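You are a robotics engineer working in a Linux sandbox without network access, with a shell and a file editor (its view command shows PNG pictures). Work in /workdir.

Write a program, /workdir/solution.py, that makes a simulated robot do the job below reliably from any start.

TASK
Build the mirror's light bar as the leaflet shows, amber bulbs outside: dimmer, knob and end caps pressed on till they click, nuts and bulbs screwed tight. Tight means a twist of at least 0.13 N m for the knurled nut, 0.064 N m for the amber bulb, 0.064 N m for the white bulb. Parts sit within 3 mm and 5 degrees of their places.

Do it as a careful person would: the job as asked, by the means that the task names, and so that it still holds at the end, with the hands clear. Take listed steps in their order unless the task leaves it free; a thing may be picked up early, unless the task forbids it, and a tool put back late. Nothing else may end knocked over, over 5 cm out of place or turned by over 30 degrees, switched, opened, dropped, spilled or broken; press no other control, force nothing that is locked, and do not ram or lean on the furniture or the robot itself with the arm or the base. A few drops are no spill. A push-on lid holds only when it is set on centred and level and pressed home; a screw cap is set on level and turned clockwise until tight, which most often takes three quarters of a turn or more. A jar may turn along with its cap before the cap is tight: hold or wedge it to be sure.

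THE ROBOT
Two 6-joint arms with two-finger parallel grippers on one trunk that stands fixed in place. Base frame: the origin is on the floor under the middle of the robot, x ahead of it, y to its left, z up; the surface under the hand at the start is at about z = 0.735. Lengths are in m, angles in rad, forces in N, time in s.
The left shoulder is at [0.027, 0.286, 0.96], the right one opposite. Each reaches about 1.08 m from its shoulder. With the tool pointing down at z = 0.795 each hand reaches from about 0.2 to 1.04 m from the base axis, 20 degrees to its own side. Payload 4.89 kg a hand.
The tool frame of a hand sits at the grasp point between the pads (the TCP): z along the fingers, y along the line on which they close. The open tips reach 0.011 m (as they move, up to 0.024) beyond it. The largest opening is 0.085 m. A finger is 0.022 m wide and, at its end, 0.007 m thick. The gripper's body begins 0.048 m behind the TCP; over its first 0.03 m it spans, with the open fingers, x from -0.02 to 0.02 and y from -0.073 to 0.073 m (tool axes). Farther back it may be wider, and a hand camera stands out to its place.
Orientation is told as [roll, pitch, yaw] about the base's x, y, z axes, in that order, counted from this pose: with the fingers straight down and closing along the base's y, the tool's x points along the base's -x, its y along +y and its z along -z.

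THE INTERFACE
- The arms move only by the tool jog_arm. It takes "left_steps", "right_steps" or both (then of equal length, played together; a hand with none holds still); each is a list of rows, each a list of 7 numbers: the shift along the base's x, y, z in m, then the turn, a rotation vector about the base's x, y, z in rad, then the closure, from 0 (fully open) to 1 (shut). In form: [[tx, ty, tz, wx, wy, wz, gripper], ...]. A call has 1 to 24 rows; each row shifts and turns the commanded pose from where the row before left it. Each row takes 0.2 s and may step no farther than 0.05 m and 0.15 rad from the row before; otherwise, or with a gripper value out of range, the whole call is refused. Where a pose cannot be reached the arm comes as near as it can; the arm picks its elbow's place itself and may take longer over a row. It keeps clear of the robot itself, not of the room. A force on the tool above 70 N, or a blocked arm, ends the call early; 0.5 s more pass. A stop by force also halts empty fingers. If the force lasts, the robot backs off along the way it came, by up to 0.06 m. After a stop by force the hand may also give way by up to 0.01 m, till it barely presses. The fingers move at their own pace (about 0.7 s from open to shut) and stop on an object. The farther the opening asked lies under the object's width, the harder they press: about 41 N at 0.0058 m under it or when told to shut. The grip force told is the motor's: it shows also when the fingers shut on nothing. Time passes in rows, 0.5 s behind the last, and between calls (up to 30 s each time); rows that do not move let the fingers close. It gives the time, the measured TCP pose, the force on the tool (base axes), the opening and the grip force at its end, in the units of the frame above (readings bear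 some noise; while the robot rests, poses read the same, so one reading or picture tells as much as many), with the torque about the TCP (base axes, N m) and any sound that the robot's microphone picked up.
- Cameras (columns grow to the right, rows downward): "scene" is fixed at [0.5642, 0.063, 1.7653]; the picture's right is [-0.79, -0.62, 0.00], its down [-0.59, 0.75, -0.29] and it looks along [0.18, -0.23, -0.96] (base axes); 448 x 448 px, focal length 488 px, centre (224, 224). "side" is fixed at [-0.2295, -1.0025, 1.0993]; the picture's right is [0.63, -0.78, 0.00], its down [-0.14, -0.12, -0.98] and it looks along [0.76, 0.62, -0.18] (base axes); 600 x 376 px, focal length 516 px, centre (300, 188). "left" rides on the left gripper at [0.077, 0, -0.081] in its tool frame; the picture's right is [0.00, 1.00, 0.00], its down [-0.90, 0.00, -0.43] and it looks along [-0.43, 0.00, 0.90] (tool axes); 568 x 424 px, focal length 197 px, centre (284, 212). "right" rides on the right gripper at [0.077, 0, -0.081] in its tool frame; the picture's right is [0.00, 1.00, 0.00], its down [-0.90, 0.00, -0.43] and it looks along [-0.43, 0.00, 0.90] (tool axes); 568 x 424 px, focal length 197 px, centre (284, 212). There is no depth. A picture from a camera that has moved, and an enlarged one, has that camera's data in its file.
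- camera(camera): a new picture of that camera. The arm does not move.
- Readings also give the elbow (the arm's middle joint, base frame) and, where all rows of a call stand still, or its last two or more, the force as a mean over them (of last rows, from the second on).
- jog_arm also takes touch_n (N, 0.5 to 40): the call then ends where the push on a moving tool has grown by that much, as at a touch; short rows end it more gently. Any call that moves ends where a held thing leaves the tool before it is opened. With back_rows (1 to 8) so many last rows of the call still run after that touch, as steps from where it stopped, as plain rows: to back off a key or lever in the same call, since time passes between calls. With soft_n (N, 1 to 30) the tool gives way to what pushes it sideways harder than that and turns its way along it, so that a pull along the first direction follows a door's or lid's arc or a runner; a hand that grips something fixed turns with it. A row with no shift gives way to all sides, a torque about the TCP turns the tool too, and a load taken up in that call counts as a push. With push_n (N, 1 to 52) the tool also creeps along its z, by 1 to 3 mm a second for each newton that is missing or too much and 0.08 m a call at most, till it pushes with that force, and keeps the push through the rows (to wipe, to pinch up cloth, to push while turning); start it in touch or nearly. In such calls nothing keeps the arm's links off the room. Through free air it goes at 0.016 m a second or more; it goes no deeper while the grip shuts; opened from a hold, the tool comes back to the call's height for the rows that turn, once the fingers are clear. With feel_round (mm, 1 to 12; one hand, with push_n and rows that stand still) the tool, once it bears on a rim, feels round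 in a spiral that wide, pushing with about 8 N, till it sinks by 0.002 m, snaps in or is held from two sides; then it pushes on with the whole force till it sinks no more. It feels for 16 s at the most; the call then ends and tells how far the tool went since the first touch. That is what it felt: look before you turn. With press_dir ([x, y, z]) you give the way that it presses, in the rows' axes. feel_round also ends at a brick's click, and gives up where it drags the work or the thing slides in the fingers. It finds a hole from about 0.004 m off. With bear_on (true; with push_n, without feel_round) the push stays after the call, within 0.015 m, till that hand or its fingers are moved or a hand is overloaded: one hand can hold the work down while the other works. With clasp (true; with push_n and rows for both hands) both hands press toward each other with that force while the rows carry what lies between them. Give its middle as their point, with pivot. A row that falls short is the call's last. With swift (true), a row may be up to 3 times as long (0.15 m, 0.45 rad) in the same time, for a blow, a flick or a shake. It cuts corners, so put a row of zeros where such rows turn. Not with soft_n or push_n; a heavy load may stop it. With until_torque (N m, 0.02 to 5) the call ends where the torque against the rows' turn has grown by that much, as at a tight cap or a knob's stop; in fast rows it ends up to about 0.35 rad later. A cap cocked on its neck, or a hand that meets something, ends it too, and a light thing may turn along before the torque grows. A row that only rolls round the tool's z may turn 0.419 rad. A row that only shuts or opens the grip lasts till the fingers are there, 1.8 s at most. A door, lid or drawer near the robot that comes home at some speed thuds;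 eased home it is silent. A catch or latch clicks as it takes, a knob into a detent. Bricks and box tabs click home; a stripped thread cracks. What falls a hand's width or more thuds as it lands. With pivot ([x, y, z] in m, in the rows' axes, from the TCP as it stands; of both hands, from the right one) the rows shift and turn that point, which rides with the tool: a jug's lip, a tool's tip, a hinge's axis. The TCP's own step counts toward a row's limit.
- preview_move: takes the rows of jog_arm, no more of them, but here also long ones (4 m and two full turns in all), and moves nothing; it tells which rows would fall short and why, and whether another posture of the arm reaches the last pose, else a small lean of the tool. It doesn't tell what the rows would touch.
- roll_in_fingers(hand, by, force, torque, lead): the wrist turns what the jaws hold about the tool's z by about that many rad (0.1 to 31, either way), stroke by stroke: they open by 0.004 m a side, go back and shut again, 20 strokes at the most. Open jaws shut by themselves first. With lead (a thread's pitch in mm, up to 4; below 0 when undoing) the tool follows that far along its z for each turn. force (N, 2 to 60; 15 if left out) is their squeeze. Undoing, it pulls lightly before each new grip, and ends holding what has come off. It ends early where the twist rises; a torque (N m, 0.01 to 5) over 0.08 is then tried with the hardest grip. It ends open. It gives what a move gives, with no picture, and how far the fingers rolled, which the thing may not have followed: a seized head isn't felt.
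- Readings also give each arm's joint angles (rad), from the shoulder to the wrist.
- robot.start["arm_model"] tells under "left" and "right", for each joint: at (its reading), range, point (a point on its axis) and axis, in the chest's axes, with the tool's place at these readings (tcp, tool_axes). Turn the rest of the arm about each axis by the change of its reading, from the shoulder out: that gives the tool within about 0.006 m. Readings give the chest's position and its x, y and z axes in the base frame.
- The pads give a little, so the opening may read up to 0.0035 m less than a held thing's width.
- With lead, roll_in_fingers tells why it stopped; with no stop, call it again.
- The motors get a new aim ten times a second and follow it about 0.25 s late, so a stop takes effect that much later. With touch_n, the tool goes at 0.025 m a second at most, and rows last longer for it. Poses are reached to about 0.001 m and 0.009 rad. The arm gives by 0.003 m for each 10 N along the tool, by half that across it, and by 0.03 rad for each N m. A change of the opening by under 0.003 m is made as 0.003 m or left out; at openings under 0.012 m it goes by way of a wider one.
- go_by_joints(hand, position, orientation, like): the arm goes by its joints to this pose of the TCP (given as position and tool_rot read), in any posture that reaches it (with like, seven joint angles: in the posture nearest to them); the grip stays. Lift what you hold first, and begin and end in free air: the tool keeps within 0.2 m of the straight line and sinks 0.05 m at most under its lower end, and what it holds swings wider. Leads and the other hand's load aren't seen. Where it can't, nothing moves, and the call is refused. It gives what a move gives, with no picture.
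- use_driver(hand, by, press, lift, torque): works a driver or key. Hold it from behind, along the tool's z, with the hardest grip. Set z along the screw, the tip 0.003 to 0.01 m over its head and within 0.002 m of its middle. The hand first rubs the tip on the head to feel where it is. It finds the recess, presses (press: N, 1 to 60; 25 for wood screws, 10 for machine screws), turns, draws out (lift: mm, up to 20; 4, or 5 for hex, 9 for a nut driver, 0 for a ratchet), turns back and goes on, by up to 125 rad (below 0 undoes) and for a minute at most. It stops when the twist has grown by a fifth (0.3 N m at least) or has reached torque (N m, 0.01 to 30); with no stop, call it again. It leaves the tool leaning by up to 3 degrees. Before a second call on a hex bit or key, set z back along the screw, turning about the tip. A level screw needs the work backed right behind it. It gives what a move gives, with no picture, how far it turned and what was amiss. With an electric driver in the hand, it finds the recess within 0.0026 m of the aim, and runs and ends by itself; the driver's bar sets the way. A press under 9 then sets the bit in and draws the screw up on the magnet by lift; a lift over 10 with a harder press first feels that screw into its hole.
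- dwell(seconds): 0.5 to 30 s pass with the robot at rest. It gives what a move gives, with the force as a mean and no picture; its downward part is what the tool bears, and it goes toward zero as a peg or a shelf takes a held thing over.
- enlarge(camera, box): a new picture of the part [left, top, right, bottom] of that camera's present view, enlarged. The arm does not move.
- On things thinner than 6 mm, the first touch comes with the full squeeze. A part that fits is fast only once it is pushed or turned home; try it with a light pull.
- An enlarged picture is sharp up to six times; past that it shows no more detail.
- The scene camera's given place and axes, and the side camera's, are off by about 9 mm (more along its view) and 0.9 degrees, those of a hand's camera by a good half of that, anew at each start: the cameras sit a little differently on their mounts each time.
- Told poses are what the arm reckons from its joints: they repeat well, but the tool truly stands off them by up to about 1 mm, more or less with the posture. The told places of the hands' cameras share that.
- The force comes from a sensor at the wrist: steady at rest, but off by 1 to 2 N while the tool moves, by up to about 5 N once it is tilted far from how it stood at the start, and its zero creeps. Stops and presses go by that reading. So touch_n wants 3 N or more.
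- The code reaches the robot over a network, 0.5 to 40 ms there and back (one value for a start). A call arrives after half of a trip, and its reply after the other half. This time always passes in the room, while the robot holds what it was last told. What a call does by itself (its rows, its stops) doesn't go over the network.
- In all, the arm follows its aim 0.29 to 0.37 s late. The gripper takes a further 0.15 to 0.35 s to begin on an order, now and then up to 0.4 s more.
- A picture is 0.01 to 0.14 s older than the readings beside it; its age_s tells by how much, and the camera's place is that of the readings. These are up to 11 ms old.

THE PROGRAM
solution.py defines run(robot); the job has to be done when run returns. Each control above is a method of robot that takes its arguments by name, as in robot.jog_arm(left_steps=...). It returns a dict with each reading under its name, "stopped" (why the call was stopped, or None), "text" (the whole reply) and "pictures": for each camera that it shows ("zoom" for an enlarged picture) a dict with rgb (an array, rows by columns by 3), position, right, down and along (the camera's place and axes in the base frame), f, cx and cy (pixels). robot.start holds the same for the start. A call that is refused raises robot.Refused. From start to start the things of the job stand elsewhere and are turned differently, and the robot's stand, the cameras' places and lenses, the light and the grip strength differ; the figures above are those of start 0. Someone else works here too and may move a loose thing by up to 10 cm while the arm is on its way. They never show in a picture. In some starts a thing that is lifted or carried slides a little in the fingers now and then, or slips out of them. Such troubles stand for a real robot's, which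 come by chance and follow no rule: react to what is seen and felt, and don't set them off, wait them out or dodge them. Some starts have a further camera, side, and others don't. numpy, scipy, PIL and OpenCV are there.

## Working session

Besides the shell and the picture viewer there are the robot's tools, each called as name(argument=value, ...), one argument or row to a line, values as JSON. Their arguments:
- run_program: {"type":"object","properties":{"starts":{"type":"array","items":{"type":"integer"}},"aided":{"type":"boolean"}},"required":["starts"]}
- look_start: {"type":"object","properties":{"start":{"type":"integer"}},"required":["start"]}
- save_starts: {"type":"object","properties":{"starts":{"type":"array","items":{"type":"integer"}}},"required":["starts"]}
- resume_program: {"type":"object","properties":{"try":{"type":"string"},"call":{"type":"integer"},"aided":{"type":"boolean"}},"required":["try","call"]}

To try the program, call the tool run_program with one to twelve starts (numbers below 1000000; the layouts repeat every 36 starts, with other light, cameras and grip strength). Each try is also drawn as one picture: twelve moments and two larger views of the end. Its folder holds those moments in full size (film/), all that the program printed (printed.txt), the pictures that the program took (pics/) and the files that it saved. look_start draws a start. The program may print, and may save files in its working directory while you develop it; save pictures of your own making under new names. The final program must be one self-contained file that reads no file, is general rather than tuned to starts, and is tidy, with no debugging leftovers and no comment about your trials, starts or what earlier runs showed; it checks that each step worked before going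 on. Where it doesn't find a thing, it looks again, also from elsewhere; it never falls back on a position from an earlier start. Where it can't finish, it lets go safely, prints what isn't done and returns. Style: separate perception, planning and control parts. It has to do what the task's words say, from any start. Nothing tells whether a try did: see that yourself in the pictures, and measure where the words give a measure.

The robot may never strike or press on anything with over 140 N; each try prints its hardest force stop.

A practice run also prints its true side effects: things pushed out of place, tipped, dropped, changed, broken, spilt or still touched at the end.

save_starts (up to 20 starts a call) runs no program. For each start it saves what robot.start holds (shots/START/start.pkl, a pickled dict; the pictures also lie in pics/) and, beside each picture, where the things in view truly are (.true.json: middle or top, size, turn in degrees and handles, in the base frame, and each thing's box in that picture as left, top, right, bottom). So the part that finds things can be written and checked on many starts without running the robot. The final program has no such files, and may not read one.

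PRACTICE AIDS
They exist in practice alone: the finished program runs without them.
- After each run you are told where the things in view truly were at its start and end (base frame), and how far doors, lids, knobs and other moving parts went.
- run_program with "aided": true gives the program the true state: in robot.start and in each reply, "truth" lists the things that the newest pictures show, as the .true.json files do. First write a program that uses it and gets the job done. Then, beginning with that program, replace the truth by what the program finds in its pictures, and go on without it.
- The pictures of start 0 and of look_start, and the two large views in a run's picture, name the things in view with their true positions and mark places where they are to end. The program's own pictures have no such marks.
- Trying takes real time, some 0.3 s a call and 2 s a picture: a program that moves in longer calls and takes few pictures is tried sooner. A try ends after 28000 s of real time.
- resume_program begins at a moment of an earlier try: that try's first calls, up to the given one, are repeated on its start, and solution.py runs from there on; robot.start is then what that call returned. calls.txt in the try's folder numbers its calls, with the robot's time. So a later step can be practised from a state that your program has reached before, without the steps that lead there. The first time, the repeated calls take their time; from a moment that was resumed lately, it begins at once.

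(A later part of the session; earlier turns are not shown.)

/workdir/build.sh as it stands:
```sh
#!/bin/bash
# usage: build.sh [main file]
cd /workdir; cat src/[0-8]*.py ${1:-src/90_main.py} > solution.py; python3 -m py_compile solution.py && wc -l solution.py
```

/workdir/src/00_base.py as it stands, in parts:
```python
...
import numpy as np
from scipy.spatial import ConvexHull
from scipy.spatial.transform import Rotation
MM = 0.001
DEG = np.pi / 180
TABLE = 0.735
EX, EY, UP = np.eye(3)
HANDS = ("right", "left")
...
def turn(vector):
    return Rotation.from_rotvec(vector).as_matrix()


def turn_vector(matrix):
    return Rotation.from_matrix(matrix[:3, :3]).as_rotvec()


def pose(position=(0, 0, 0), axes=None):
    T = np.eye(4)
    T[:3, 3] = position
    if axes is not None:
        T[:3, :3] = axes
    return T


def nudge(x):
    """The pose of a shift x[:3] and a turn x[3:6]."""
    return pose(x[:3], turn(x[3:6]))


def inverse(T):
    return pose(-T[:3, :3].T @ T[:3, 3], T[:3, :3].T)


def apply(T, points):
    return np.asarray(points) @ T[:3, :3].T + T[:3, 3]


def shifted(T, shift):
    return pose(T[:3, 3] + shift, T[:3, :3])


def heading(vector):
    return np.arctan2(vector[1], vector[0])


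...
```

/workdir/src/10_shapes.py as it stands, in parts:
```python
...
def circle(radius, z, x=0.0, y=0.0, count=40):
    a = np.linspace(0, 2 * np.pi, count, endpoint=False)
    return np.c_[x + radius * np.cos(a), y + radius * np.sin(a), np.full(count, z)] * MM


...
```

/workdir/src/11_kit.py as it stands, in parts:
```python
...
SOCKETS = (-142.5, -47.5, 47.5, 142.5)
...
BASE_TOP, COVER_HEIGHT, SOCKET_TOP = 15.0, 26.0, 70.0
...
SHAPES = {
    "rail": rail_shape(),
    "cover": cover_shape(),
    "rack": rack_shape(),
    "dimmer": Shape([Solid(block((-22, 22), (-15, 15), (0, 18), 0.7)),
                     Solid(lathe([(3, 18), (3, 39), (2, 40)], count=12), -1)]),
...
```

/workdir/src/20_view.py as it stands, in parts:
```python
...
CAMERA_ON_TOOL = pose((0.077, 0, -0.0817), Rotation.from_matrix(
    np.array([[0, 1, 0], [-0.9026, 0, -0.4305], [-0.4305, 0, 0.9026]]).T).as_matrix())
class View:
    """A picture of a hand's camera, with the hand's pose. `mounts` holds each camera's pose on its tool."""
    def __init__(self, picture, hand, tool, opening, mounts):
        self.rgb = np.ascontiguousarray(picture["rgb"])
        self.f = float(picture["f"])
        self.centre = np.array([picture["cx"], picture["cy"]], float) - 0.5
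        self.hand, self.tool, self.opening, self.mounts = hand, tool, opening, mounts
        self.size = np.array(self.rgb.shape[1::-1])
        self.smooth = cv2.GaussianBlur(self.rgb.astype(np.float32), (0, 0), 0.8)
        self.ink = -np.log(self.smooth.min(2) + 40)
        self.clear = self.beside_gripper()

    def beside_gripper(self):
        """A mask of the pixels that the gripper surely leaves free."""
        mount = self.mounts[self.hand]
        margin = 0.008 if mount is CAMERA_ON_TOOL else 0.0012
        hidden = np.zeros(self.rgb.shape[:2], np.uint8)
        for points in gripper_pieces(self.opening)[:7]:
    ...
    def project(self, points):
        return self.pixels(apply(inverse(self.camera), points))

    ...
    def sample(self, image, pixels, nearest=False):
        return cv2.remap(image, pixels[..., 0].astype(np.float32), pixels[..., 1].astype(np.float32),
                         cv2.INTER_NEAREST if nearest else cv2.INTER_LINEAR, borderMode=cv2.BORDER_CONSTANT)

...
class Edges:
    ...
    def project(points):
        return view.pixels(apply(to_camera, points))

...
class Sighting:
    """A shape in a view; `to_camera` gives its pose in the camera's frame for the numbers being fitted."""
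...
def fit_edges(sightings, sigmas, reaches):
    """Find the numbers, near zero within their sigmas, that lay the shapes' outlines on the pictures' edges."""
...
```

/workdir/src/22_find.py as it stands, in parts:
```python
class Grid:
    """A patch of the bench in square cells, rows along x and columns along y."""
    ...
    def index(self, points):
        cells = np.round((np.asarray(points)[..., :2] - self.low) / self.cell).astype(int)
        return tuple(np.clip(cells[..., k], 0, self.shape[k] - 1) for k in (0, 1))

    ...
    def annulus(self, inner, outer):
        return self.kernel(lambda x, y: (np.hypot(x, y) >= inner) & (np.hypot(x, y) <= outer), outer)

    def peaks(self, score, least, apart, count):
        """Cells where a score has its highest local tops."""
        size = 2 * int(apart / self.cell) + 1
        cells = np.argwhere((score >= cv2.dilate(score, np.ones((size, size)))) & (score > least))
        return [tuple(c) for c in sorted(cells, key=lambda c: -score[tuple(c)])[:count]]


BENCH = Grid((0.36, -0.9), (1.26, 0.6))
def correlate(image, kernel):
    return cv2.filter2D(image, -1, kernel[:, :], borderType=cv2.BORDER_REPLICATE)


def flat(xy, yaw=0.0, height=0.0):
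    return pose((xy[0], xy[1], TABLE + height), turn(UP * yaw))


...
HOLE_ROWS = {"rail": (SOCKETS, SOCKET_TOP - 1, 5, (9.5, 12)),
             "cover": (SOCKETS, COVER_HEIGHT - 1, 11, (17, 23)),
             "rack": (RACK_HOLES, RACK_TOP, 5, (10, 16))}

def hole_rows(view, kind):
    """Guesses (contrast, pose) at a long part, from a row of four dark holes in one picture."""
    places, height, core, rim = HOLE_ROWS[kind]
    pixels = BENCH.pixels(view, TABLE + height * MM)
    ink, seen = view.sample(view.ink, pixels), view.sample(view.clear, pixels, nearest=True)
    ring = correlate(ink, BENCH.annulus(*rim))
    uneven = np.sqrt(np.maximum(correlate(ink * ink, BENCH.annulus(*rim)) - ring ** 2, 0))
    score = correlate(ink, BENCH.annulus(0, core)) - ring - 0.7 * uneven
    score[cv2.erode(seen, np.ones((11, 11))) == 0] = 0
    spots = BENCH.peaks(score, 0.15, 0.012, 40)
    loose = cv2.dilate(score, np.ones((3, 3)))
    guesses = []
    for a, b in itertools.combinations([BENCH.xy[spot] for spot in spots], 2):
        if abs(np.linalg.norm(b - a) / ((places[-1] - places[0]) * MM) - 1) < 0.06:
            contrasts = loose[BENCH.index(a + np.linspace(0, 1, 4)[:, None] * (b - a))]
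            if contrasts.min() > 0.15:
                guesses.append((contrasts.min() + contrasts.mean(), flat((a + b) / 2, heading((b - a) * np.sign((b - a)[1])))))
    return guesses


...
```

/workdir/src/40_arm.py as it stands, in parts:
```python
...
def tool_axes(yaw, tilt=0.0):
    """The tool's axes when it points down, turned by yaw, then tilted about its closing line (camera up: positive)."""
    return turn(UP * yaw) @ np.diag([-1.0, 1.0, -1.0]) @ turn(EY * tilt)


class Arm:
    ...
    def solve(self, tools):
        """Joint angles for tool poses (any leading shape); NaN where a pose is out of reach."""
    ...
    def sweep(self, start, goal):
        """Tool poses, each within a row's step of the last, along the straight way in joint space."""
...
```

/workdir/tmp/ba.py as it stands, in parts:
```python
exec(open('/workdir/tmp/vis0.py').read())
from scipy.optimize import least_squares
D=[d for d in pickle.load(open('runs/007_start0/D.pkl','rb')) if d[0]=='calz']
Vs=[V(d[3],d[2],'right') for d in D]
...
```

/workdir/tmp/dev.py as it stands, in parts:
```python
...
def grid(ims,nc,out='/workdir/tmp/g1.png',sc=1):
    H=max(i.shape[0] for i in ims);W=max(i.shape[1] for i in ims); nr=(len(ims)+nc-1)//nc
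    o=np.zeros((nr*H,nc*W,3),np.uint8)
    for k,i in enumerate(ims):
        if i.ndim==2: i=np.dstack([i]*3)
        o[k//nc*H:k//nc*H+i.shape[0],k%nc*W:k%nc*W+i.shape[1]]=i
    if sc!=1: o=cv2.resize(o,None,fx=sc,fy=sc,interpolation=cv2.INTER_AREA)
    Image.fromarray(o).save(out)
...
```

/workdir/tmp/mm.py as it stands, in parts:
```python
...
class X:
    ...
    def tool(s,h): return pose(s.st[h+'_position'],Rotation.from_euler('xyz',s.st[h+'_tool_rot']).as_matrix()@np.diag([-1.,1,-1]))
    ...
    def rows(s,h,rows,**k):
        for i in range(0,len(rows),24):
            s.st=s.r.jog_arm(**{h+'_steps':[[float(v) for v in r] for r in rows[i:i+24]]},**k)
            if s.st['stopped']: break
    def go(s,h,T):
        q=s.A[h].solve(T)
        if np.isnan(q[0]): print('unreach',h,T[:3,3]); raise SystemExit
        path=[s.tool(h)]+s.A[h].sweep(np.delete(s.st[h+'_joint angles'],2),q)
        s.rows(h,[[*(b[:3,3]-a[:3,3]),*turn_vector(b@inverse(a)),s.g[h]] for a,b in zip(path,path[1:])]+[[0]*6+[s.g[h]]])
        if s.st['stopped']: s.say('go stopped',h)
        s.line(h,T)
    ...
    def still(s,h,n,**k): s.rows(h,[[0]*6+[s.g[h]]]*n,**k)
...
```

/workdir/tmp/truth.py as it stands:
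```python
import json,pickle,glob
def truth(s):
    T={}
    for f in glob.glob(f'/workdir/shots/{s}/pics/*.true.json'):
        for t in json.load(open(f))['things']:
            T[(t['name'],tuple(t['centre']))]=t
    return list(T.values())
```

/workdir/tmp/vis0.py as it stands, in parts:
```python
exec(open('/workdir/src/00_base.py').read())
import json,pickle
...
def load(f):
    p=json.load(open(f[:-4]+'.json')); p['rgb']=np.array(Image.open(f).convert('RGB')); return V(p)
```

resume_program(
  try="015_start0",
  call=312,
  aided=true,
)

```text
start 0: the program ran to its end; ended at 957 s after 34 calls; force stops 0; side effects: none; picture: runs/017_start0/film.png
truly, at the start (base frame, m): lamp rail middle [0.805, -0.26, 0.77], turned -90.0 degrees; steel cover middle [0.92, -0.298, 0.748], turned -92.0 degrees; brass rosette middle [0.637, -0.137, 0.74], turned 7.0 degrees; lamp sleeve middle [0.703, -0.561, 0.746], turned 63.0 degrees; brass rosette middle [0.721, -0.115, 0.74], turned 136.0 degrees; lamp sleeve middle [0.765, -0.55, 0.746], turned -93.0 degrees; brass rosette middle [0.618, -0.379, 0.74], turned -166.0 degrees; lamp sleeve middle [0.898, -0.526, 0.746], turned -148.0 degrees; brass rosette middle [0.7, -0.306, 0.74], turned 88.0 degrees; lamp sleeve middle [0.971, -0.539, 0.746], turned 34.0 degrees; dimmer module middle [0.653, -0.228, 0.75], turned 168.0 degrees; knurled nut middle [0.732, -0.502, 0.743], turned 33.0 degrees; end cap middle [0.656, -0.049, 0.743], turned 87.0 degrees; knurled nut middle [0.666, -0.484, 0.743], turned 22.0 degrees; end cap middle [0.61, -0.458, 0.743], turned -178.0 degrees; dimmer knob middle [0.698, -0.427, 0.743], turned 48.0 degrees
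truly, at the end (base frame, m): lamp rail middle [0.803, -0.257, 0.77], turned -90.0 degrees; steel cover middle [0.803, -0.257, 0.763], turned -90.0 degrees; brass rosette middle [0.637, -0.137, 0.74], turned 7.0 degrees; lamp sleeve middle [0.803, -0.304, 0.797], turned 62.0 degrees; brass rosette middle [0.721, -0.115, 0.74], turned 136.0 degrees; lamp sleeve middle [0.765, -0.55, 0.746], turned -93.0 degrees; brass rosette middle [0.618, -0.379, 0.74], turned -166.0 degrees; lamp sleeve middle [0.898, -0.526, 0.746], turned -148.0 degrees; brass rosette middle [0.804, -0.304, 0.781], turned 88.0 degrees; lamp sleeve middle [0.971, -0.539, 0.746], turned 34.0 degrees; knurled nut middle [0.803, -0.352, 0.784], turned 10.0 degrees; end cap middle [0.656, -0.049, 0.743], turned 87.0 degrees; knurled nut middle [0.803, -0.162, 0.784], turned -3.0 degrees; end cap middle [0.809, -0.453, 0.775], turned -90.0 degrees; dimmer knob middle [0.804, -0.257, 0.787], turned 46.0 degrees; amber bulb middle [0.809, 0.113, 0.752], turned 16.0 degrees
grip [ 0.8024 -0.3026  0.8531] F [0.1 0.1 0.8] T [-0.04  0.    0.05] op 0.0435 gf 38.9 
push [ 0.8025 -0.3025  0.8531] F [-1.6 -0.2  8.5] T [-0.02  0.1   0.04] op 0.0435 gf 38.7 
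turn [ 0.8028 -0.3029  0.8531] F [-1.8  0.   9.3] T [0.02 0.08 0.07] op 0.0435 gf 39.1 
turn [ 0.8021 -0.3038  0.8531] F [-0.5 -1.4  8.1] T [-0.05  0.09  0.06] op 0.0435 gf 38.7 
pull [ 0.802  -0.3037  0.8531] F [ 1.1 -1.4  2.4] T [-0.11 -0.03  0.  ] op 0.0435 gf 39.2 
pull [ 0.8022 -0.3037  0.8545] F [ 0.3 -2.1 -0.8] T [-0.2  -0.01  0.01] op 0.0435 gf 38.9 
pull [ 0.8021 -0.3027  0.9047] F [-0.1  0.3 -0.1] T [-0.06 -0.02 -0.02] op 0.0435 gf 39.2 
touch [ 0.8022 -0.3981  0.8624] F [-0.2  0.1  0.7] T [-0.02 -0.02  0.05] op 0.0435 gf 39.1 stopped in row 10 (right hand): the force on the tool changed by as much as was asked; the commanded pose now lies on the row's line, as far along as the tool got
[ 0.8022 -0.3984  0.853 ]
roll [ 0.8017 -0.3997  0.8609] F [ 0.   0.1 -0.1] T [-0.02 -0.01  0.04] op 0.0639 gf 0.1 fingers rolled: 3.002 | strokes: 2
roll [ 0.8019 -0.3994  0.8604] F [-0.1  0.4  0.1] T [-0.08 -0.03  0.03] op 0.0636 gf 0.0 fingers rolled: 3.002 | strokes: 2
roll [ 0.8018 -0.3992  0.86  ] F [-0.4  0.2 -0.1] T [-0.02 -0.06  0.02] op 0.0632 gf 0.1 fingers rolled: 3.002 | strokes: 3
roll [ 0.8019 -0.3987  0.8593] F [-0.4  0.  -0.3] T [-0.01 -0.07  0.03] op 0.0644 gf 0.1 fingers rolled: 3.002 | strokes: 3
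roll [ 0.8024 -0.3988  0.8585] F [-0.2  0.   0.1] T [ 0.   -0.03  0.03] op 0.0644 gf 0.1 fingers rolled: 3.002 | strokes: 3
roll [ 0.8029 -0.3992  0.8578] F [-0.5  0.1  0.1] T [-0.02 -0.07  0.04] op 0.0644 gf 0.0 fingers rolled: 3.002 | strokes: 3
roll [ 0.8028 -0.399   0.858 ] F [-0.2 -0.1  0.5] T [-0.01 -0.03  0.03] op 0.0648 gf 0.0 fingers rolled: 0.663 | strokes: 2 | stopped: the twist at the wrist rose to the torque asked for
[[ 0.9999 -0.     -0.0147 -0.1434]
 [-0.      1.     -0.0053 -0.001 ]
 [ 0.0147  0.0053  0.9999  0.11  ]
 [ 0.      0.      0.      1.    ]] 0.8502415458937198
```

```bash
cd /workdir && df -h . | tail -1; cat > tmp/c1.py <<'EOF'
exec(open('/workdir/tmp/dev.py').read())
MM_=pickle.load(open('tmp/mounts.pkl','rb'))
ims=[]
for s in (1,4,6,8,9,16):
    D=pickle.load(open(f'runs/009_start{s}/D.pkl','rb'))
    sv=[d for d in D if d[0]=='survey']
    for k in (1,3,6): ims.append(np.ascontiguousarray(sv[min(k,len(sv)-1)][3]['rgb'][::-1,::-1]))
grid(ims[:9],3); grid(ims[9:],3,'tmp/g2.png')
EOF
python3 tmp/c1.py
```

```text
/dev/vda        252G  2.0G   80G   3% /
```

View /workdir/tmp/g1.png

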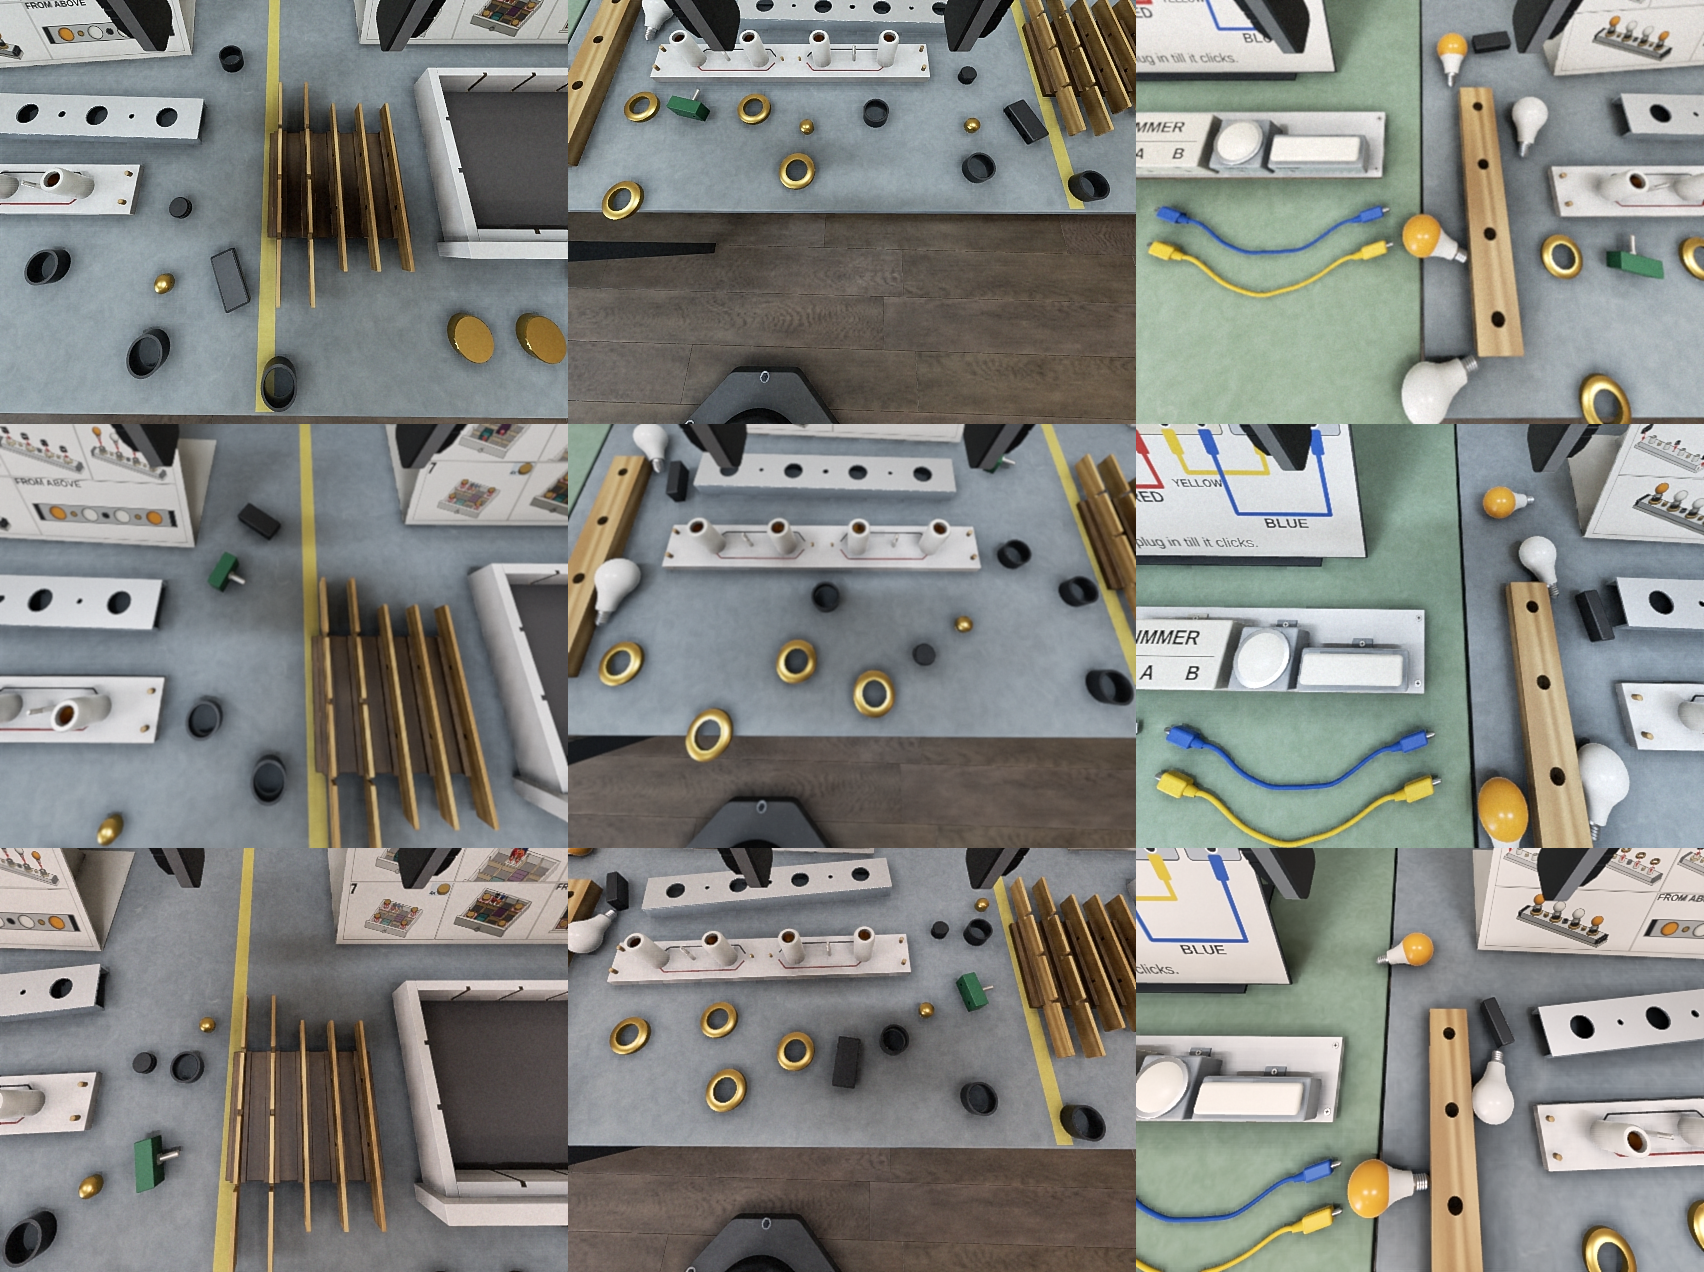

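View /workdir/tmp/g2.png

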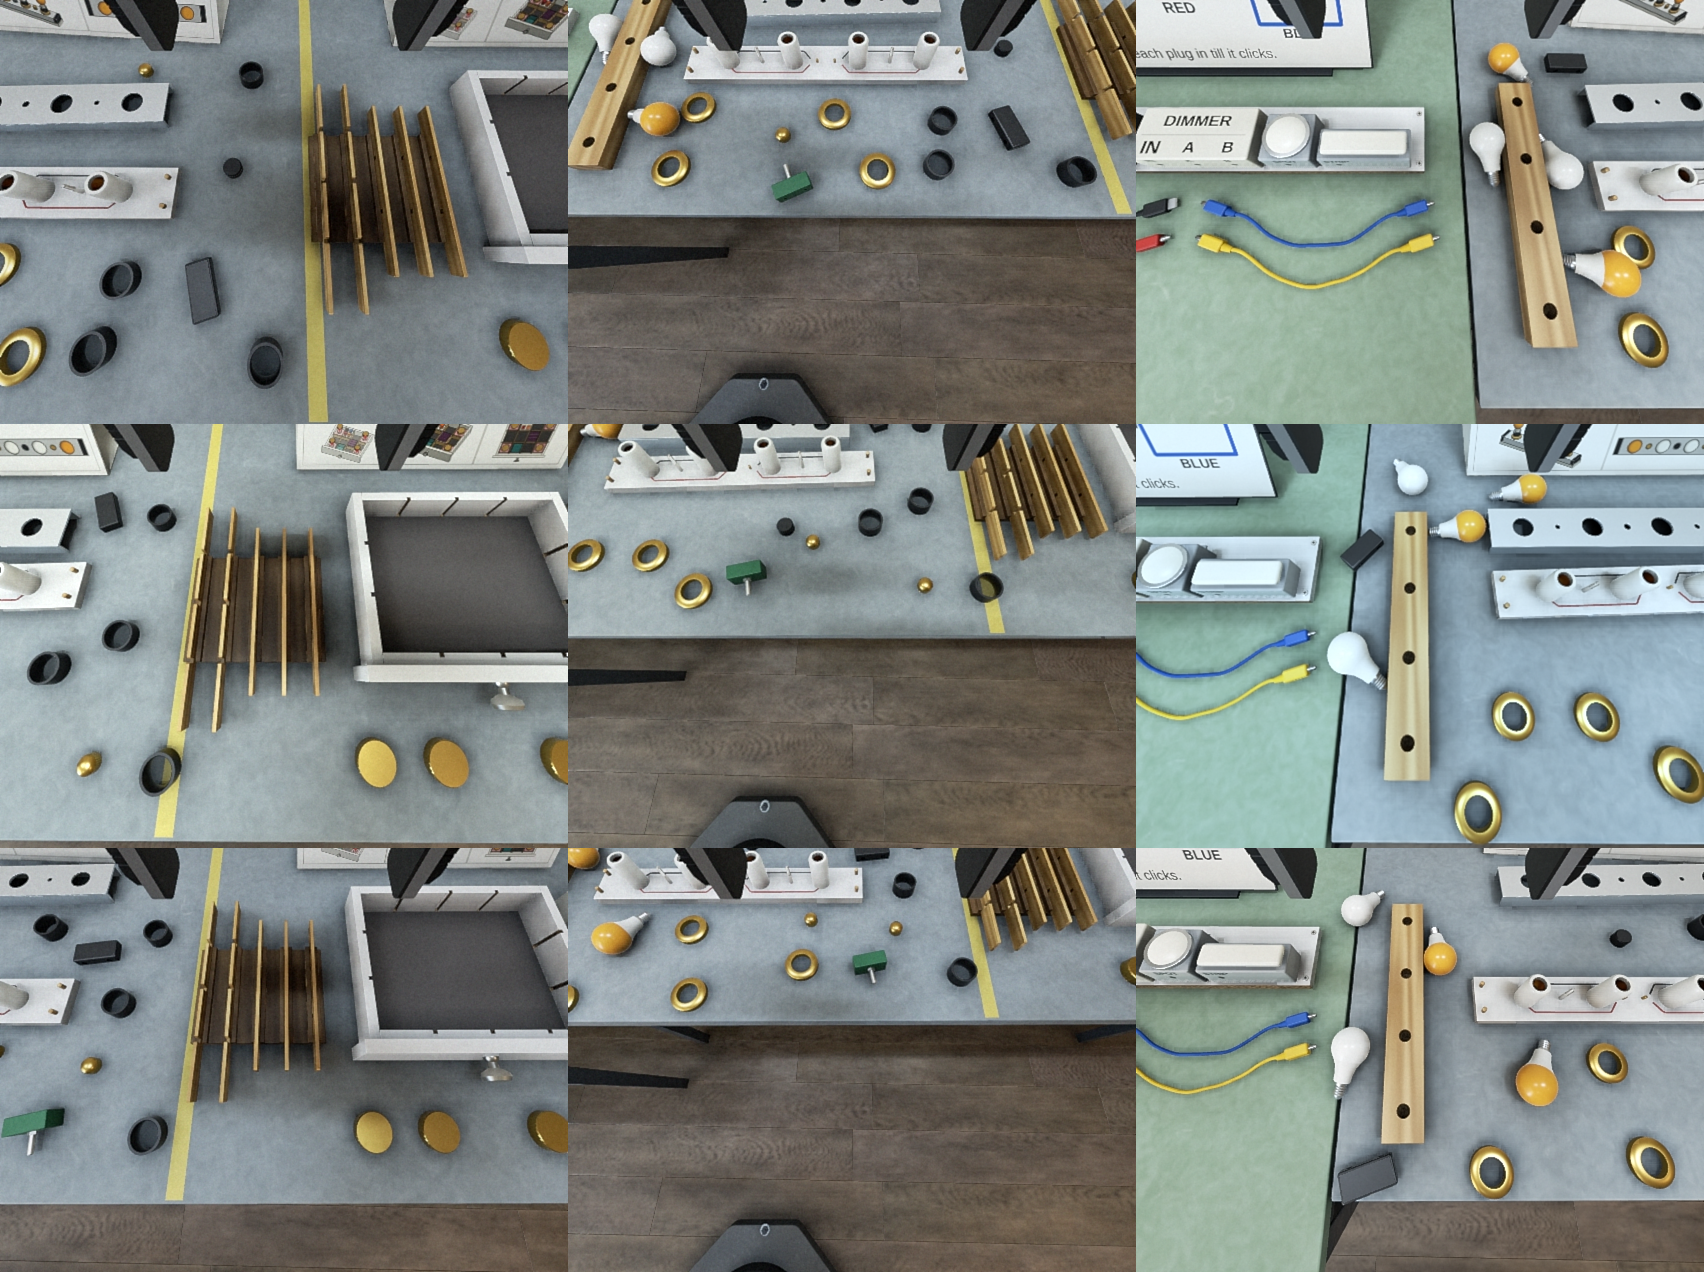

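```bash
cd /workdir && cat > tmp/m8.py <<'EOF'
def run(robot):
    x=X(robot); h='right'
    x.go('left',pose((0.42,0.52,1.08),tool_axes(0)))
    x.still(h,3); aim=x.tool(h)
    rng=np.random.default_rng(1)
    def err(): 
        t=x.tool(h); return np.r_[(t[:3,3]-aim[:3,3])*1000,turn_vector(t@inverse(aim))*1000].round(1)
    for i in range(7):
        T=pose((rng.uniform(.6,.85),rng.uniform(-.5,-.1),0.93),tool_axes(rng.uniform(-2,2),rng.uniform(-.3,.3)*(i%2)))
        path=[aim]+x.A[h].sweep(np.delete(x.st[h+'_joint angles'],2),x.A[h].solve(T))
        x.rows(h,[[*(b[:3,3]-a[:3,3]),*turn_vector(b@inverse(a)),0] for a,b in zip(path,path[1:])]); aim=T
        e=[err()]
        for k in range(2): x.still(h,1); e.append(err())
        st=[0.02,0.005,0.002,0.001,0.0005,0.003,0.01][i]
        x.rows(h,[[0,0,-st,0,0,0,0]]*4); aim=shifted(aim,-UP*st*4); e.append(err()); x.still(h,1); e.append(err())
        print(st,*e)
EOF
cat tmp/xlib.py tmp/m8.py > tmp/mm.py; ./build.sh tmp/mm.py
```

```text
692 solution.py
```

resume_program(
  try="010_start0",
  call=1,
)

```text
start 0: the program ran to its end; ended at 55 s after 38 calls; force stops 0; side effects: none; picture: runs/018_start0/film.png
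truly, at the start (base frame, m): lamp rail middle [0.805, -0.26, 0.77], turned -90.0 degrees; steel cover middle [0.92, -0.298, 0.748], turned -92.0 degrees; brass rosette middle [0.637, -0.137, 0.74], turned 7.0 degrees; lamp sleeve middle [0.703, -0.561, 0.746], turned 63.0 degrees; brass rosette middle [0.721, -0.115, 0.74], turned 136.0 degrees; lamp sleeve middle [0.765, -0.55, 0.746], turned -93.0 degrees; brass rosette middle [0.618, -0.379, 0.74], turned -166.0 degrees; lamp sleeve middle [0.898, -0.526, 0.746], turned -148.0 degrees; brass rosette middle [0.7, -0.306, 0.74], turned 88.0 degrees; lamp sleeve middle [0.971, -0.539, 0.746], turned 34.0 degrees; dimmer module middle [0.653, -0.228, 0.75], turned 168.0 degrees; knurled nut middle [0.732, -0.502, 0.743], turned 33.0 degrees; end cap middle [0.656, -0.049, 0.743], turned 87.0 degrees; knurled nut middle [0.666, -0.484, 0.743], turned 22.0 degrees; end cap middle [0.61, -0.458, 0.743], turned -178.0 degrees; dimmer knob middle [0.698, -0.427, 0.743], turned 48.0 degrees
truly, at the end (base frame, m): lamp rail middle [0.805, -0.26, 0.77], turned -90.0 degrees; steel cover middle [0.92, -0.298, 0.748], turned -92.0 degrees; brass rosette middle [0.637, -0.137, 0.74], turned 7.0 degrees; lamp sleeve middle [0.703, -0.561, 0.746], turned 63.0 degrees; brass rosette middle [0.721, -0.115, 0.74], turned 136.0 degrees; lamp sleeve middle [0.765, -0.55, 0.746], turned -93.0 degrees; brass rosette middle [0.618, -0.379, 0.74], turned -166.0 degrees; lamp sleeve middle [0.898, -0.526, 0.746], turned -148.0 degrees; brass rosette middle [0.7, -0.306, 0.74], turned 88.0 degrees; lamp sleeve middle [0.971, -0.539, 0.746], turned 34.0 degrees; dimmer module middle [0.653, -0.228, 0.75], turned 168.0 degrees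; knurled nut middle [0.732, -0.502, 0.743], turned 33.0 degrees; end cap middle [0.656, -0.049, 0.743], turned 87.0 degrees; knurled nut middle [0.666, -0.484, 0.743], turned 22.0 degrees; end cap middle [0.61, -0.458, 0.743], turned -178.0 degrees; dimmer knob middle [0.698, -0.427, 0.743], turned 48.0 degrees
0.02 [-0.3  0.  -0.5  1.7  2.3 -0.6] [-0.2  0.  -0.5  2.   0.3  0.4] [-0.3  0.  -0.4  2.   0.3  0.4] [-0.2  0.1 -0.1  1.7  2.3  0.4] [-0.2  0.  -0.2  2.   0.3  0.4]
0.005 [-0.3  0.7 -0.3  1.5 -0.4 -3.8] [-0.2  0.6 -0.2  2.   1.5 -3.7] [-0.2  0.6 -0.2  2.   1.5 -3.7] [ 0.   0.8 -0.2  2.   1.5 -3.7] [-0.1  0.8 -0.1  2.   1.5 -3.7]
0.002 [-0.5  0.4  0.2  6.9  1.6 -2. ] [-0.5  0.3  0.3  4.1  1.  -2. ] [-0.5  0.3  0.3  4.1  1.  -2. ] [-0.2  0.1  0.   4.1  1.  -2. ] [-0.2  0.1  0.   4.1  1.  -2. ]
0.001 [-0.3  0.5  0.1 -2.9 -0.1 -2.8] [-0.2  0.5  0.1 -1.5  1.3 -1.8] [-0.2  0.5  0.1 -1.5  1.3 -1.8] [-0.1  0.6  0.2 -1.5  1.3 -1.8] [-0.1  0.6  0.2 -1.5  1.3 -1.8]
0.0005 [ 0.1  0.4 -0.3  3.7 -3.9  1.2] [-0.2  0.2 -0.1  0.   0.  -0.8] [-0.2  0.2 -0.2  0.   0.  -0.8] [-0.2  0.2 -0.7  0.   0.  -0.8] [-0.2  0.2 -0.6  0.   0.  -0.8]
0.003 [-0.5  0.2 -0.1  2.   1.4 -2.3] [-0.6  0.1 -0.6 -0.  -0.4 -1.8] [-0.6  0.1 -0.6 -0.  -0.4 -1.8] [ 0.   0.2 -0.4 -0.  -0.4 -1.8] [ 0.   0.1 -0.2 -0.  -0.4 -1.8]
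0.01 [-0.6  0.4  0.3 -1.1  0.8 -2.9] [-0.6  0.4  0.5 -2.  -0.3 -3.9] [-0.6  0.4  0.4 -2.3  1.6 -3.9] [-0.4  0.3 -0.2 -2.3  1.6 -3.9] [-0.3  0.3  0.  -2.3  1.6 -3.9]
```

```bash
cd /workdir && python3 - <<'EOF'
import re
s=open('src/20_view.py').read()
s=s.replace('''        self.ink = -np.log(self.smooth.min(2) + 40)
        self.clear = self.beside_gripper()

    def beside_gripper(self):
        """A mask of the pixels that the gripper surely leaves free."""
        mount = self.mounts[self.hand]
        margin = 0.008 if mount is CAMERA_ON_TOOL else 0.0012
''','''        self.ink = -np.log(self.smooth.min(2) + 40)
        self.clear = self.beside_gripper()

    def beside_gripper(self):
        """A mask of the pixels that the gripper surely leaves free."""
        margin = 0.008 if self.mounts[self.hand] is CAMERA_ON_TOOL else 0.0012
''')
open('src/20_view.py','w').write(s)
s=open('src/22_find.py').read()
i=s.index('def hole_rows'); 
s=s[:i]+'''def hole_contrast(view, kind, grid):
    """How much each cell looks like one of a long part's dark holes."""
    _, height, core, rim = HOLE_ROWS[kind]
    pixels = grid.pixels(view, TABLE + height * MM)
    ink, seen = view.sample(view.ink, pixels), view.sample(view.clear, pixels, nearest=True)
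    ring = correlate(ink, grid.annulus(*rim))
    uneven = np.sqrt(np.maximum(correlate(ink * ink, grid.annulus(*rim)) - ring ** 2, 0))
    return (correlate(ink, grid.annulus(0, core)) - ring - 0.7 * uneven) * cv2.erode(seen, np.ones((11, 11)))


def hole_rows(view, kind):
    """Guesses (contrast, pose) at a long part, from a row of four dark holes in one picture."""
    places = HOLE_ROWS[kind][0]
    score = hole_contrast(view, kind, BENCH)
    loose = cv2.dilate(score, np.ones((3, 3)))
    guesses = []
    for a, b in itertools.combinations([BENCH.xy[spot] for spot in BENCH.peaks(score, 0.15, 0.012, 40)], 2):
        if abs(np.linalg.norm(b - a) / ((places[-1] - places[0]) * MM) - 1) < 0.06:
            contrasts = loose[BENCH.index(a + np.linspace(0, 1, 4)[:, None] * (b - a))]
            if contrasts.min() > 0.15:
                yaw = heading((b - a) * np.sign((b - a)[1]))
                guesses.append((contrasts.min() + contrasts.mean(), flat((a + b) / 2, yaw)))
    return guesses


def fit_on_bench(views, shape, guess, reaches, sigmas=(0.01, 0.01, 0.0003, 1e-5, 1e-5, 0.1), blockers=()):
    """Refine a pose, in turns about the base's axes. Gives the pose and the fit."""
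    def placed(x):
        return pose(guess[:3, 3] + x[:3], turn(x[3:]) @ guess[:3, :3])

    fit = fit_edges([Sighting(v, shape, lambda x, back=inverse(v.camera): back @ placed(x), blockers) for v in views],
                    sigmas, np.array(reaches) * MM)
    return placed(fit.x), fit


def find_long_part(views, kind):
    """The pose of the rail, the cover or the rack, or None."""
    guesses = sorted(((*g, view) for view in views for g in hole_rows(view, kind)), key=lambda g: -g[0])
    for _, guess, view in guesses[:6]:
        place, fit = fit_on_bench([view], SHAPES[kind], guess, (6, 3, 2, 1.5), (0.01, 0.01, 0.005, 0.01, 0.01, 0.05))
        if fit.support > 0.55:
            return flat(place[:2, 3], heading(place[:, 0]))
    return None


def socket_sightings(view, rail):
    """Pairs of a socket's mouth on the rail and the pixel where a dark hole shows near its expected place."""
    for x in SOCKETS:
        mouth = np.array([x, 0, SOCKET_TOP - 1]) * MM
        near = Grid(apply(rail, mouth) - 0.036, apply(rail, mouth) + 0.036, 0.001)
        for spot in near.peaks(hole_contrast(view, "rail", near), 0.2, 0.1, 1):
            yield mouth, view.project(np.r_[near.xy[spot], TABLE + mouth[2]])


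def calibrate_mount(views, rail):
    """Fit a camera's pose on its tool together with the rail's pose: first to the sockets' mouths, then to all edges."""
    mount = views[0].mounts[views[0].hand]
    sigmas = np.array([0.006] * 3 + [0.01] * 3 + [0.01, 0.01, 0.0002, 0.02])
    mouths = [(view, *pair) for view in views for pair in socket_sightings(view, rail)]

    def placed(x):
        return pose(rail[:3, 3] + x[6:9], turn(UP * x[9]) @ rail[:3, :3])

    def to_camera(x, view):
        return inverse(view.tool @ mount @ nudge(x)) @ placed(x)

    def misses(x):
        return np.concatenate([x] + [(view.pixels(apply(to_camera(x * sigmas, view), mouth)) - pixel) / 2
                                     for view, mouth, pixel in mouths])

    rough = least_squares(misses, np.zeros(len(sigmas)), loss="soft_l1").x * sigmas
    fit = fit_edges([Sighting(view, SHAPES["rail"], lambda x, v=view: to_camera(rough + x, v)) for view in views],
                    sigmas, np.array([4, 3, 2, 1.5, 1.2]) * MM)
    return mount @ nudge(rough + fit.x), placed(rough + fit.x), fit
'''
open('src/22_find.py','w').write(s)
s=open('src/00_base.py').read()
s=s.replace('from scipy.spatial import ConvexHull','from scipy.optimize import least_squares\nfrom scipy.spatial import ConvexHull')
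open('src/00_base.py','w').write(s)
EOF
cat > tmp/s2.py <<'EOF'
exec(open('/workdir/tmp/dev.py').read())
out={}
for s in (1,4,6,8,9,16):
    D=pickle.load(open(f'runs/009_start{s}/D.pkl','rb'))
    M={h:CAMERA_ON_TOOL for h in HANDS}
    Vs=[(t,View(p,h,T,0.0852,M)) for t,h,T,p in D]
    tr={t['name']:t for t in truth(s)}
    rail=find_long_part([v for t,v in Vs if t=='survey'],'rail')
    print(s,tr['lamp rail']['centre'],tr['lamp rail']['yaw'],rail[:2,3])
    for h in HANDS:
        t0=time.time()
        m,rail,fit=calibrate_mount([v for t,v in Vs if v.hand==h and t=='cal'],rail)
        d=inverse(CAMERA_ON_TOOL)@m
        print(' ',h,d[:3,3]*1000,turn_vector(d)*1000,round(fit.support,2),fit.count,rail[:3,3],round(heading(rail[:,0])/DEG,2),round(time.time()-t0,1),(fit.spread*1000).round(2))
        M[h]=m
    out[s]=M
pickle.dump(out,open('tmp/mounts.pkl','wb'))
EOF
python3 tmp/s2.py
```

```text
1 [0.805, -0.16, 0.77] -90.0 [ 0.8086 -0.1574]
  right [-5.1346  1.1451 -4.562 ] [6.6102 6.7697 0.5271] 0.94 2505 [ 0.805  -0.1602  0.735 ] 89.9 0.5 [0.28 0.35 0.22 1.04 1.18 1.67 0.11 0.16 0.18 1.84]
  left [-4.0345  1.4358 -5.1268] [ 1.7304  1.4147 -2.7198] 0.94 1566 [ 0.8063 -0.1595  0.7351] 90.28 0.4 [0.46 0.5  0.35 1.68 1.76 2.58 0.55 0.22 0.19 2.76]
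4 [0.705, -0.21, 0.77] -90.0 [ 0.7051 -0.2104]
  right [ 1.2862 -0.9633  3.3356] [ 0.6485 -1.768  -5.4283] 0.93 2501 [ 0.7052 -0.2103  0.7351] 89.95 0.5 [0.27 0.35 0.23 1.04 1.12 1.6  0.11 0.16 0.18 1.76]
  left [-2.7331  0.7176  1.5468] [-0.163  12.6748 -8.073 ] 0.94 1545 [ 0.7051 -0.2101  0.7351] 89.96 0.4 [0.45 0.49 0.35 1.73 1.73 2.56 0.56 0.22 0.19 2.76]
6 [0.718, -0.116, 0.77] -88.0 [ 0.7108 -0.1174]
  right [  7.4124  -5.8269 -10.9471] [-1.8903  0.1978 -6.2435] 0.95 2434 [ 0.718  -0.1151  0.735 ] 92.44 0.5 [0.29 0.35 0.23 1.03 1.14 1.66 0.12 0.16 0.18 1.83]
  left [1.4984 2.4412 5.2157] [-4.3379  1.1498 -7.5081] 0.98 1617 [ 0.7186 -0.1166  0.7351] 92.35 0.4 [0.41 0.45 0.31 1.55 1.69 2.39 0.52 0.2  0.19 2.58]
8 [0.805, -0.21, 0.77] -90.0 [ 0.8026 -0.2104]
  right [1.3807 1.1869 1.5828] [-2.3292 -1.2794  8.4674] 0.94 2560 [ 0.8054 -0.21    0.7349] 89.37 0.5 [0.26 0.33 0.21 0.98 1.06 1.59 0.11 0.15 0.18 1.76]
  left [ 2.6786 -6.1717 -7.0611] [-5.4103 -1.9885  1.1805] 0.95 1367 [ 0.8062 -0.2089  0.7349] 90.09 0.3 [0.53 0.57 0.37 1.98 2.06 2.96 0.67 0.22 0.19 3.32]
9 [0.837, -0.08, 0.77] -88.0 [ 0.8383 -0.084 ]
  right [-4.7819 -1.6599 -5.9096] [-3.8454  7.3998 -0.6487] 0.98 2578 [ 0.8368 -0.0799  0.735 ] 91.81 0.5 [0.28 0.35 0.23 1.02 1.1  1.62 0.11 0.15 0.18 1.77]
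  left [-0.1209 -2.1739 -6.4946] [-9.8007 10.9083  1.4357] 0.97 1598 [ 0.8377 -0.0796  0.735 ] 91.78 0.4 [0.44 0.48 0.32 1.62 1.68 2.41 0.52 0.22 0.18 2.6 ]
16 [0.855, -0.06, 0.77] -90.0 [ 0.8569 -0.0584]
  right [-0.082   0.6082 -1.7865] [-0.6547 -0.2872  8.3211] 0.97 2623 [ 0.8555 -0.06    0.735 ] 89.69 0.5 [0.27 0.34 0.22 1.   1.1  1.61 0.11 0.16 0.18 1.77]
  left [ 0.7964  0.9282 -2.5775] [ 2.9211 -4.3415 -5.8044] 0.98 1619 [ 0.8558 -0.0598  0.7351] 90.25 0.4 [0.41 0.46 0.32 1.56 1.59 2.39 0.52 0.2  0.18 2.59]
```

```bash
cd /workdir && sed -i "s/if v.hand==h and t=='cal'\],rail)/if v.hand==h],rail)/" tmp/s2.py && python3 tmp/s2.py
```

```text
1 [0.805, -0.16, 0.77] -90.0 [ 0.8086 -0.1574]
  right [-5.2142  1.1394 -4.4203] [ 6.4876  7.2896 -0.9462] 0.94 3654 [ 0.8049 -0.16    0.735 ] 89.99 0.8 [0.19 0.22 0.21 0.59 0.71 0.45 0.07 0.11 0.18 0.56]
  left [-3.5897  2.145  -4.8189] [ 4.6231 -0.4721  1.0809] 0.88 2576 [ 0.8054 -0.1597  0.7351] 90.06 0.7 [0.27 0.28 0.29 0.77 0.88 0.6  0.18 0.13 0.19 0.72]
4 [0.705, -0.21, 0.77] -90.0 [ 0.7051 -0.2104]
  right [ 0.8738 -1.775   3.8265] [-1.6031 -0.032  -7.1197] 0.88 3799 [ 0.7048 -0.21    0.7351] 90.09 0.7 [0.18 0.21 0.2  0.58 0.67 0.41 0.07 0.1  0.18 0.48]
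  left [-2.4268  0.3636  2.4669] [-0.5321 11.4865 -7.5754] 0.91 2542 [ 0.7047 -0.21    0.7351] 89.94 0.6 [0.28 0.29 0.29 0.93 0.95 0.61 0.16 0.13 0.18 0.65]
6 [0.718, -0.116, 0.77] -88.0 [ 0.7108 -0.1174]
  right [  7.6271  -6.0175 -10.4969] [-2.2312 -0.6203 -5.6083] 0.94 3618 [ 0.7179 -0.1151  0.735 ] 92.38 0.7 [0.21 0.24 0.22 0.66 0.74 0.45 0.08 0.1  0.18 0.54]
  left [2.5367 1.5979 6.0429] [-6.2821 -3.394  -5.4374] 0.95 3040 [ 0.7178 -0.1166  0.7351] 92.21 0.6 [0.22 0.25 0.25 0.77 0.78 0.47 0.12 0.11 0.19 0.51]
8 [0.805, -0.21, 0.77] -90.0 [ 0.8026 -0.2104]
  right [0.8013 2.2453 1.679 ] [ 0.4182  2.5596 -2.4283] 0.92 3806 [ 0.805  -0.2091  0.7349] 90.06 0.8 [0.21 0.21 0.21 0.55 0.76 0.48 0.07 0.11 0.18 0.58]
  left [ 2.5492 -5.4836 -7.0239] [-3.0592 -1.4216  1.8793] 0.91 2306 [ 0.8061 -0.209   0.7349] 90.02 0.6 [0.28 0.3  0.31 0.86 0.93 0.67 0.18 0.14 0.19 0.77]
9 [0.837, -0.08, 0.77] -88.0 [ 0.8383 -0.084 ]
  right [-4.6551 -2.0552 -5.9217] [-4.9659  6.6246  1.3999] 0.95 3436 [ 0.8369 -0.08    0.735 ] 91.69 0.7 [0.2  0.24 0.22 0.67 0.72 0.52 0.08 0.11 0.18 0.64]
  left [ 0.552  -1.4606 -6.2992] [-7.0373  8.4971  2.5992] 0.94 2767 [ 0.8374 -0.0796  0.735 ] 91.71 0.7 [0.25 0.26 0.26 0.67 0.83 0.59 0.16 0.13 0.18 0.78]
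16 [0.855, -0.06, 0.77] -90.0 [ 0.8569 -0.0584]
  right [-0.5141  1.3313 -1.6325] [1.4405 2.1007 3.2783] 0.92 3342 [ 0.8553 -0.0596  0.735 ] 90.0 0.8 [0.2  0.25 0.22 0.71 0.74 0.54 0.08 0.12 0.18 0.67]
  left [ 1.3938  1.829  -2.2089] [ 6.5813 -6.5898 -3.3275] 0.92 2668 [ 0.8552 -0.0598  0.7351] 90.09 0.7 [0.24 0.25 0.26 0.68 0.82 0.64 0.17 0.12 0.18 0.84]
```

```bash
cd /workdir && cat > tmp/c2.py <<'EOF'
exec(open('/workdir/tmp/dev.py').read())
MM_=pickle.load(open('tmp/mounts.pkl','rb'))
from collections import defaultdict
def table_colour(v):
    s=v.smooth[::4,::4].reshape(-1,3); pix=np.stack(np.meshgrid(np.arange(0,v.size[0],4),np.arange(0,v.size[1],4)),-1).reshape(-1,2).astype(float)
    r,g,b=s.T
    ok=(v.clear[::4,::4].ravel()>0)&(b>0.99*r)&(b>0.96*g)&(b<1.45*r)&(g>75)&(g<205)
    return np.median(s[ok],0),ok.mean()
S=defaultdict(list); ims=[]
for s in (1,4,6,8,9,16):
    D=pickle.load(open(f'runs/009_start{s}/D.pkl','rb'))
    Vs=[View(p,h,T,0.0852,MM_[s]) for t,h,T,p in D]
    tc=[table_colour(v) for v in Vs]; print(s,[tuple(int(c) for c in t[0]) for t in tc[::3]],round(min(t[1] for t in tc),2))
    for v,(c,_) in zip(Vs,tc):
        N=v.smooth/c
        for t in truth(s):
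            k={'brass rosette':'rosette','lamp sleeve':'sleeve','knurled nut':'nut','dimmer knob':'knob','end cap':'cap','dimmer module':'dimmer'}.get(t['name'])
            if not k: continue
            p=np.array(t['centre']); P=p+(circle(18.5,3) if k=='rosette' else circle(15.5,0) if k=='sleeve' else circle(5,0,count=12))
            if k=='dimmer': P=P+UP*0.012
            px=v.project(P)[None]
            if v.sample(v.clear,px,True).min()==0: continue
            S[k].append(np.median(v.sample(N,px)[0],0))
    for i in (1,6):
        v=Vs[i]; L=np.log(v.smooth/tc[i][0]+0.03); r,g,b=L.transpose(2,0,1)
        ims+= [v.rgb[::-1,::-1],np.clip(np.dstack([128+(r-g)*300,128+(g-b)*150,128+g*150]),0,255).astype(np.uint8)[::-1,::-1]]
for k,a in S.items():
    L=np.log(np.array(a)+0.03); F=np.c_[L[:,1],L[:,0]-L[:,1],L[:,1]-L[:,2]]
    print(k,len(a),'lum,r-g,g-b',np.percentile(F,[3,50,97],axis=0).T.round(2).tolist())
pickle.dump(ims,open('tmp/ims.pkl','wb'))
grid([np.ascontiguousarray(i) for i in ims[:4]+ims[8:12]+ims[16:20]],4,sc=0.75)
def probe(i,u,w): 
    q=ims[i][w-1:w+2,u-1:u+2].reshape(-1,3).mean(0); return np.round([(q[2]-128)/150,(q[0]-128)/300,(q[1]-128)/150],2)
for n,a in dict(tape=(1,267,330),disc=(1,470,340),divider=(1,282,230),drawer=(1,520,170),floor=(1,300,420),cover=(1,60,110),rail=(1,110,200),leaflet=(1,120,55),green=(3,100,350),amber=(3,280,238),amberb=(3,310,45),white=(3,392,110),white2=(3,280,395),rack=(3,350,200),shadow=(3,330,330),green2=(19,100,380),amber2=(19,330,102),white3=(19,212,228),rack2=(19,270,200),tape2=(17,178,350)).items(): print(n,probe(*a),end='; ')
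EOF
python3 tmp/c2.py
```

```text
1 [(141, 152, 157), (136, 147, 152), (127, 137, 142), (149, 156, 160), (136, 143, 146), (140, 147, 151)] 0.16
4 [(125, 133, 139), (134, 143, 150), (129, 138, 145), (150, 164, 177), (137, 149, 159), (131, 143, 154)] 0.24
6 [(135, 136, 140), (133, 135, 138), (123, 126, 131), (133, 137, 142), (136, 139, 143), (130, 134, 137)] 0.26
8 [(136, 147, 153), (135, 147, 153), (131, 143, 150), (130, 143, 149), (136, 147, 153), (136, 149, 155)] 0.17
9 [(155, 167, 169), (145, 157, 160), (138, 150, 153), (128, 150, 164), (122, 143, 156), (131, 154, 169)] 0.33
16 [(145, 156, 163), (141, 153, 161), (140, 152, 160), (145, 156, 163), (136, 146, 152), (133, 143, 148)] 0.19
sleeve 160 lum,r-g,g-b [[-1.87, -1.56, -0.85], [-0.09, -0.03, 0.06], [-0.09, -0.03, 0.19]]
rosette 272 lum,r-g,g-b [[-0.26, -0.02, 0.24], [0.18, 0.26, 0.33], [0.56, 0.69, 0.79]]
nut 107 lum,r-g,g-b [[-0.31, -0.14, 0.01], [0.22, 0.27, 0.32], [0.6, 0.73, 0.83]]
cap 81 lum,r-g,g-b [[-1.58, -0.92, -0.4], [-0.03, 0.02, 0.05], [-0.04, -0.01, 0.02]]
knob 51 lum,r-g,g-b [[-1.42, -0.98, -0.19], [-0.02, 0.02, 0.06], [-0.04, -0.01, 0.03]]
dimmer 54 lum,r-g,g-b [[-0.76, -0.22, 0.05], [-0.41, -0.18, -0.03], [0.01, 0.14, 0.26]]
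tape [0.33 0.11 0.55]; disc [-0.05  0.32  0.75]; divider [-0.85  0.34  0.47]; drawer [-0.47  0.07  0.04]; floor [-0.41  0.17  0.14]; cover [0.34 0.04 0.02]; rail [0.49 0.05 0.01]; leaflet [0.34 0.06 0.05]; green [-0.05 -0.02 -0.03]; amber [-0.5  -0.01  0.01]; amberb [-0.2   0.02  0.01]; white [0.04 0.01 0.01]; white2 [-0.82 -0.05  0.01]; rack [-0.14  0.    0.02]; shadow [ 0.02 -0.01 -0.01]; green2 [-0.4  -0.04 -0.03]; amber2 [-0.36 -0.01 -0.01]; white3 [0.24 0.07 0.04]; rack2 [-0.14 -0.    0.02]; tape2 [-0.68  0.07  0.21]; 
```

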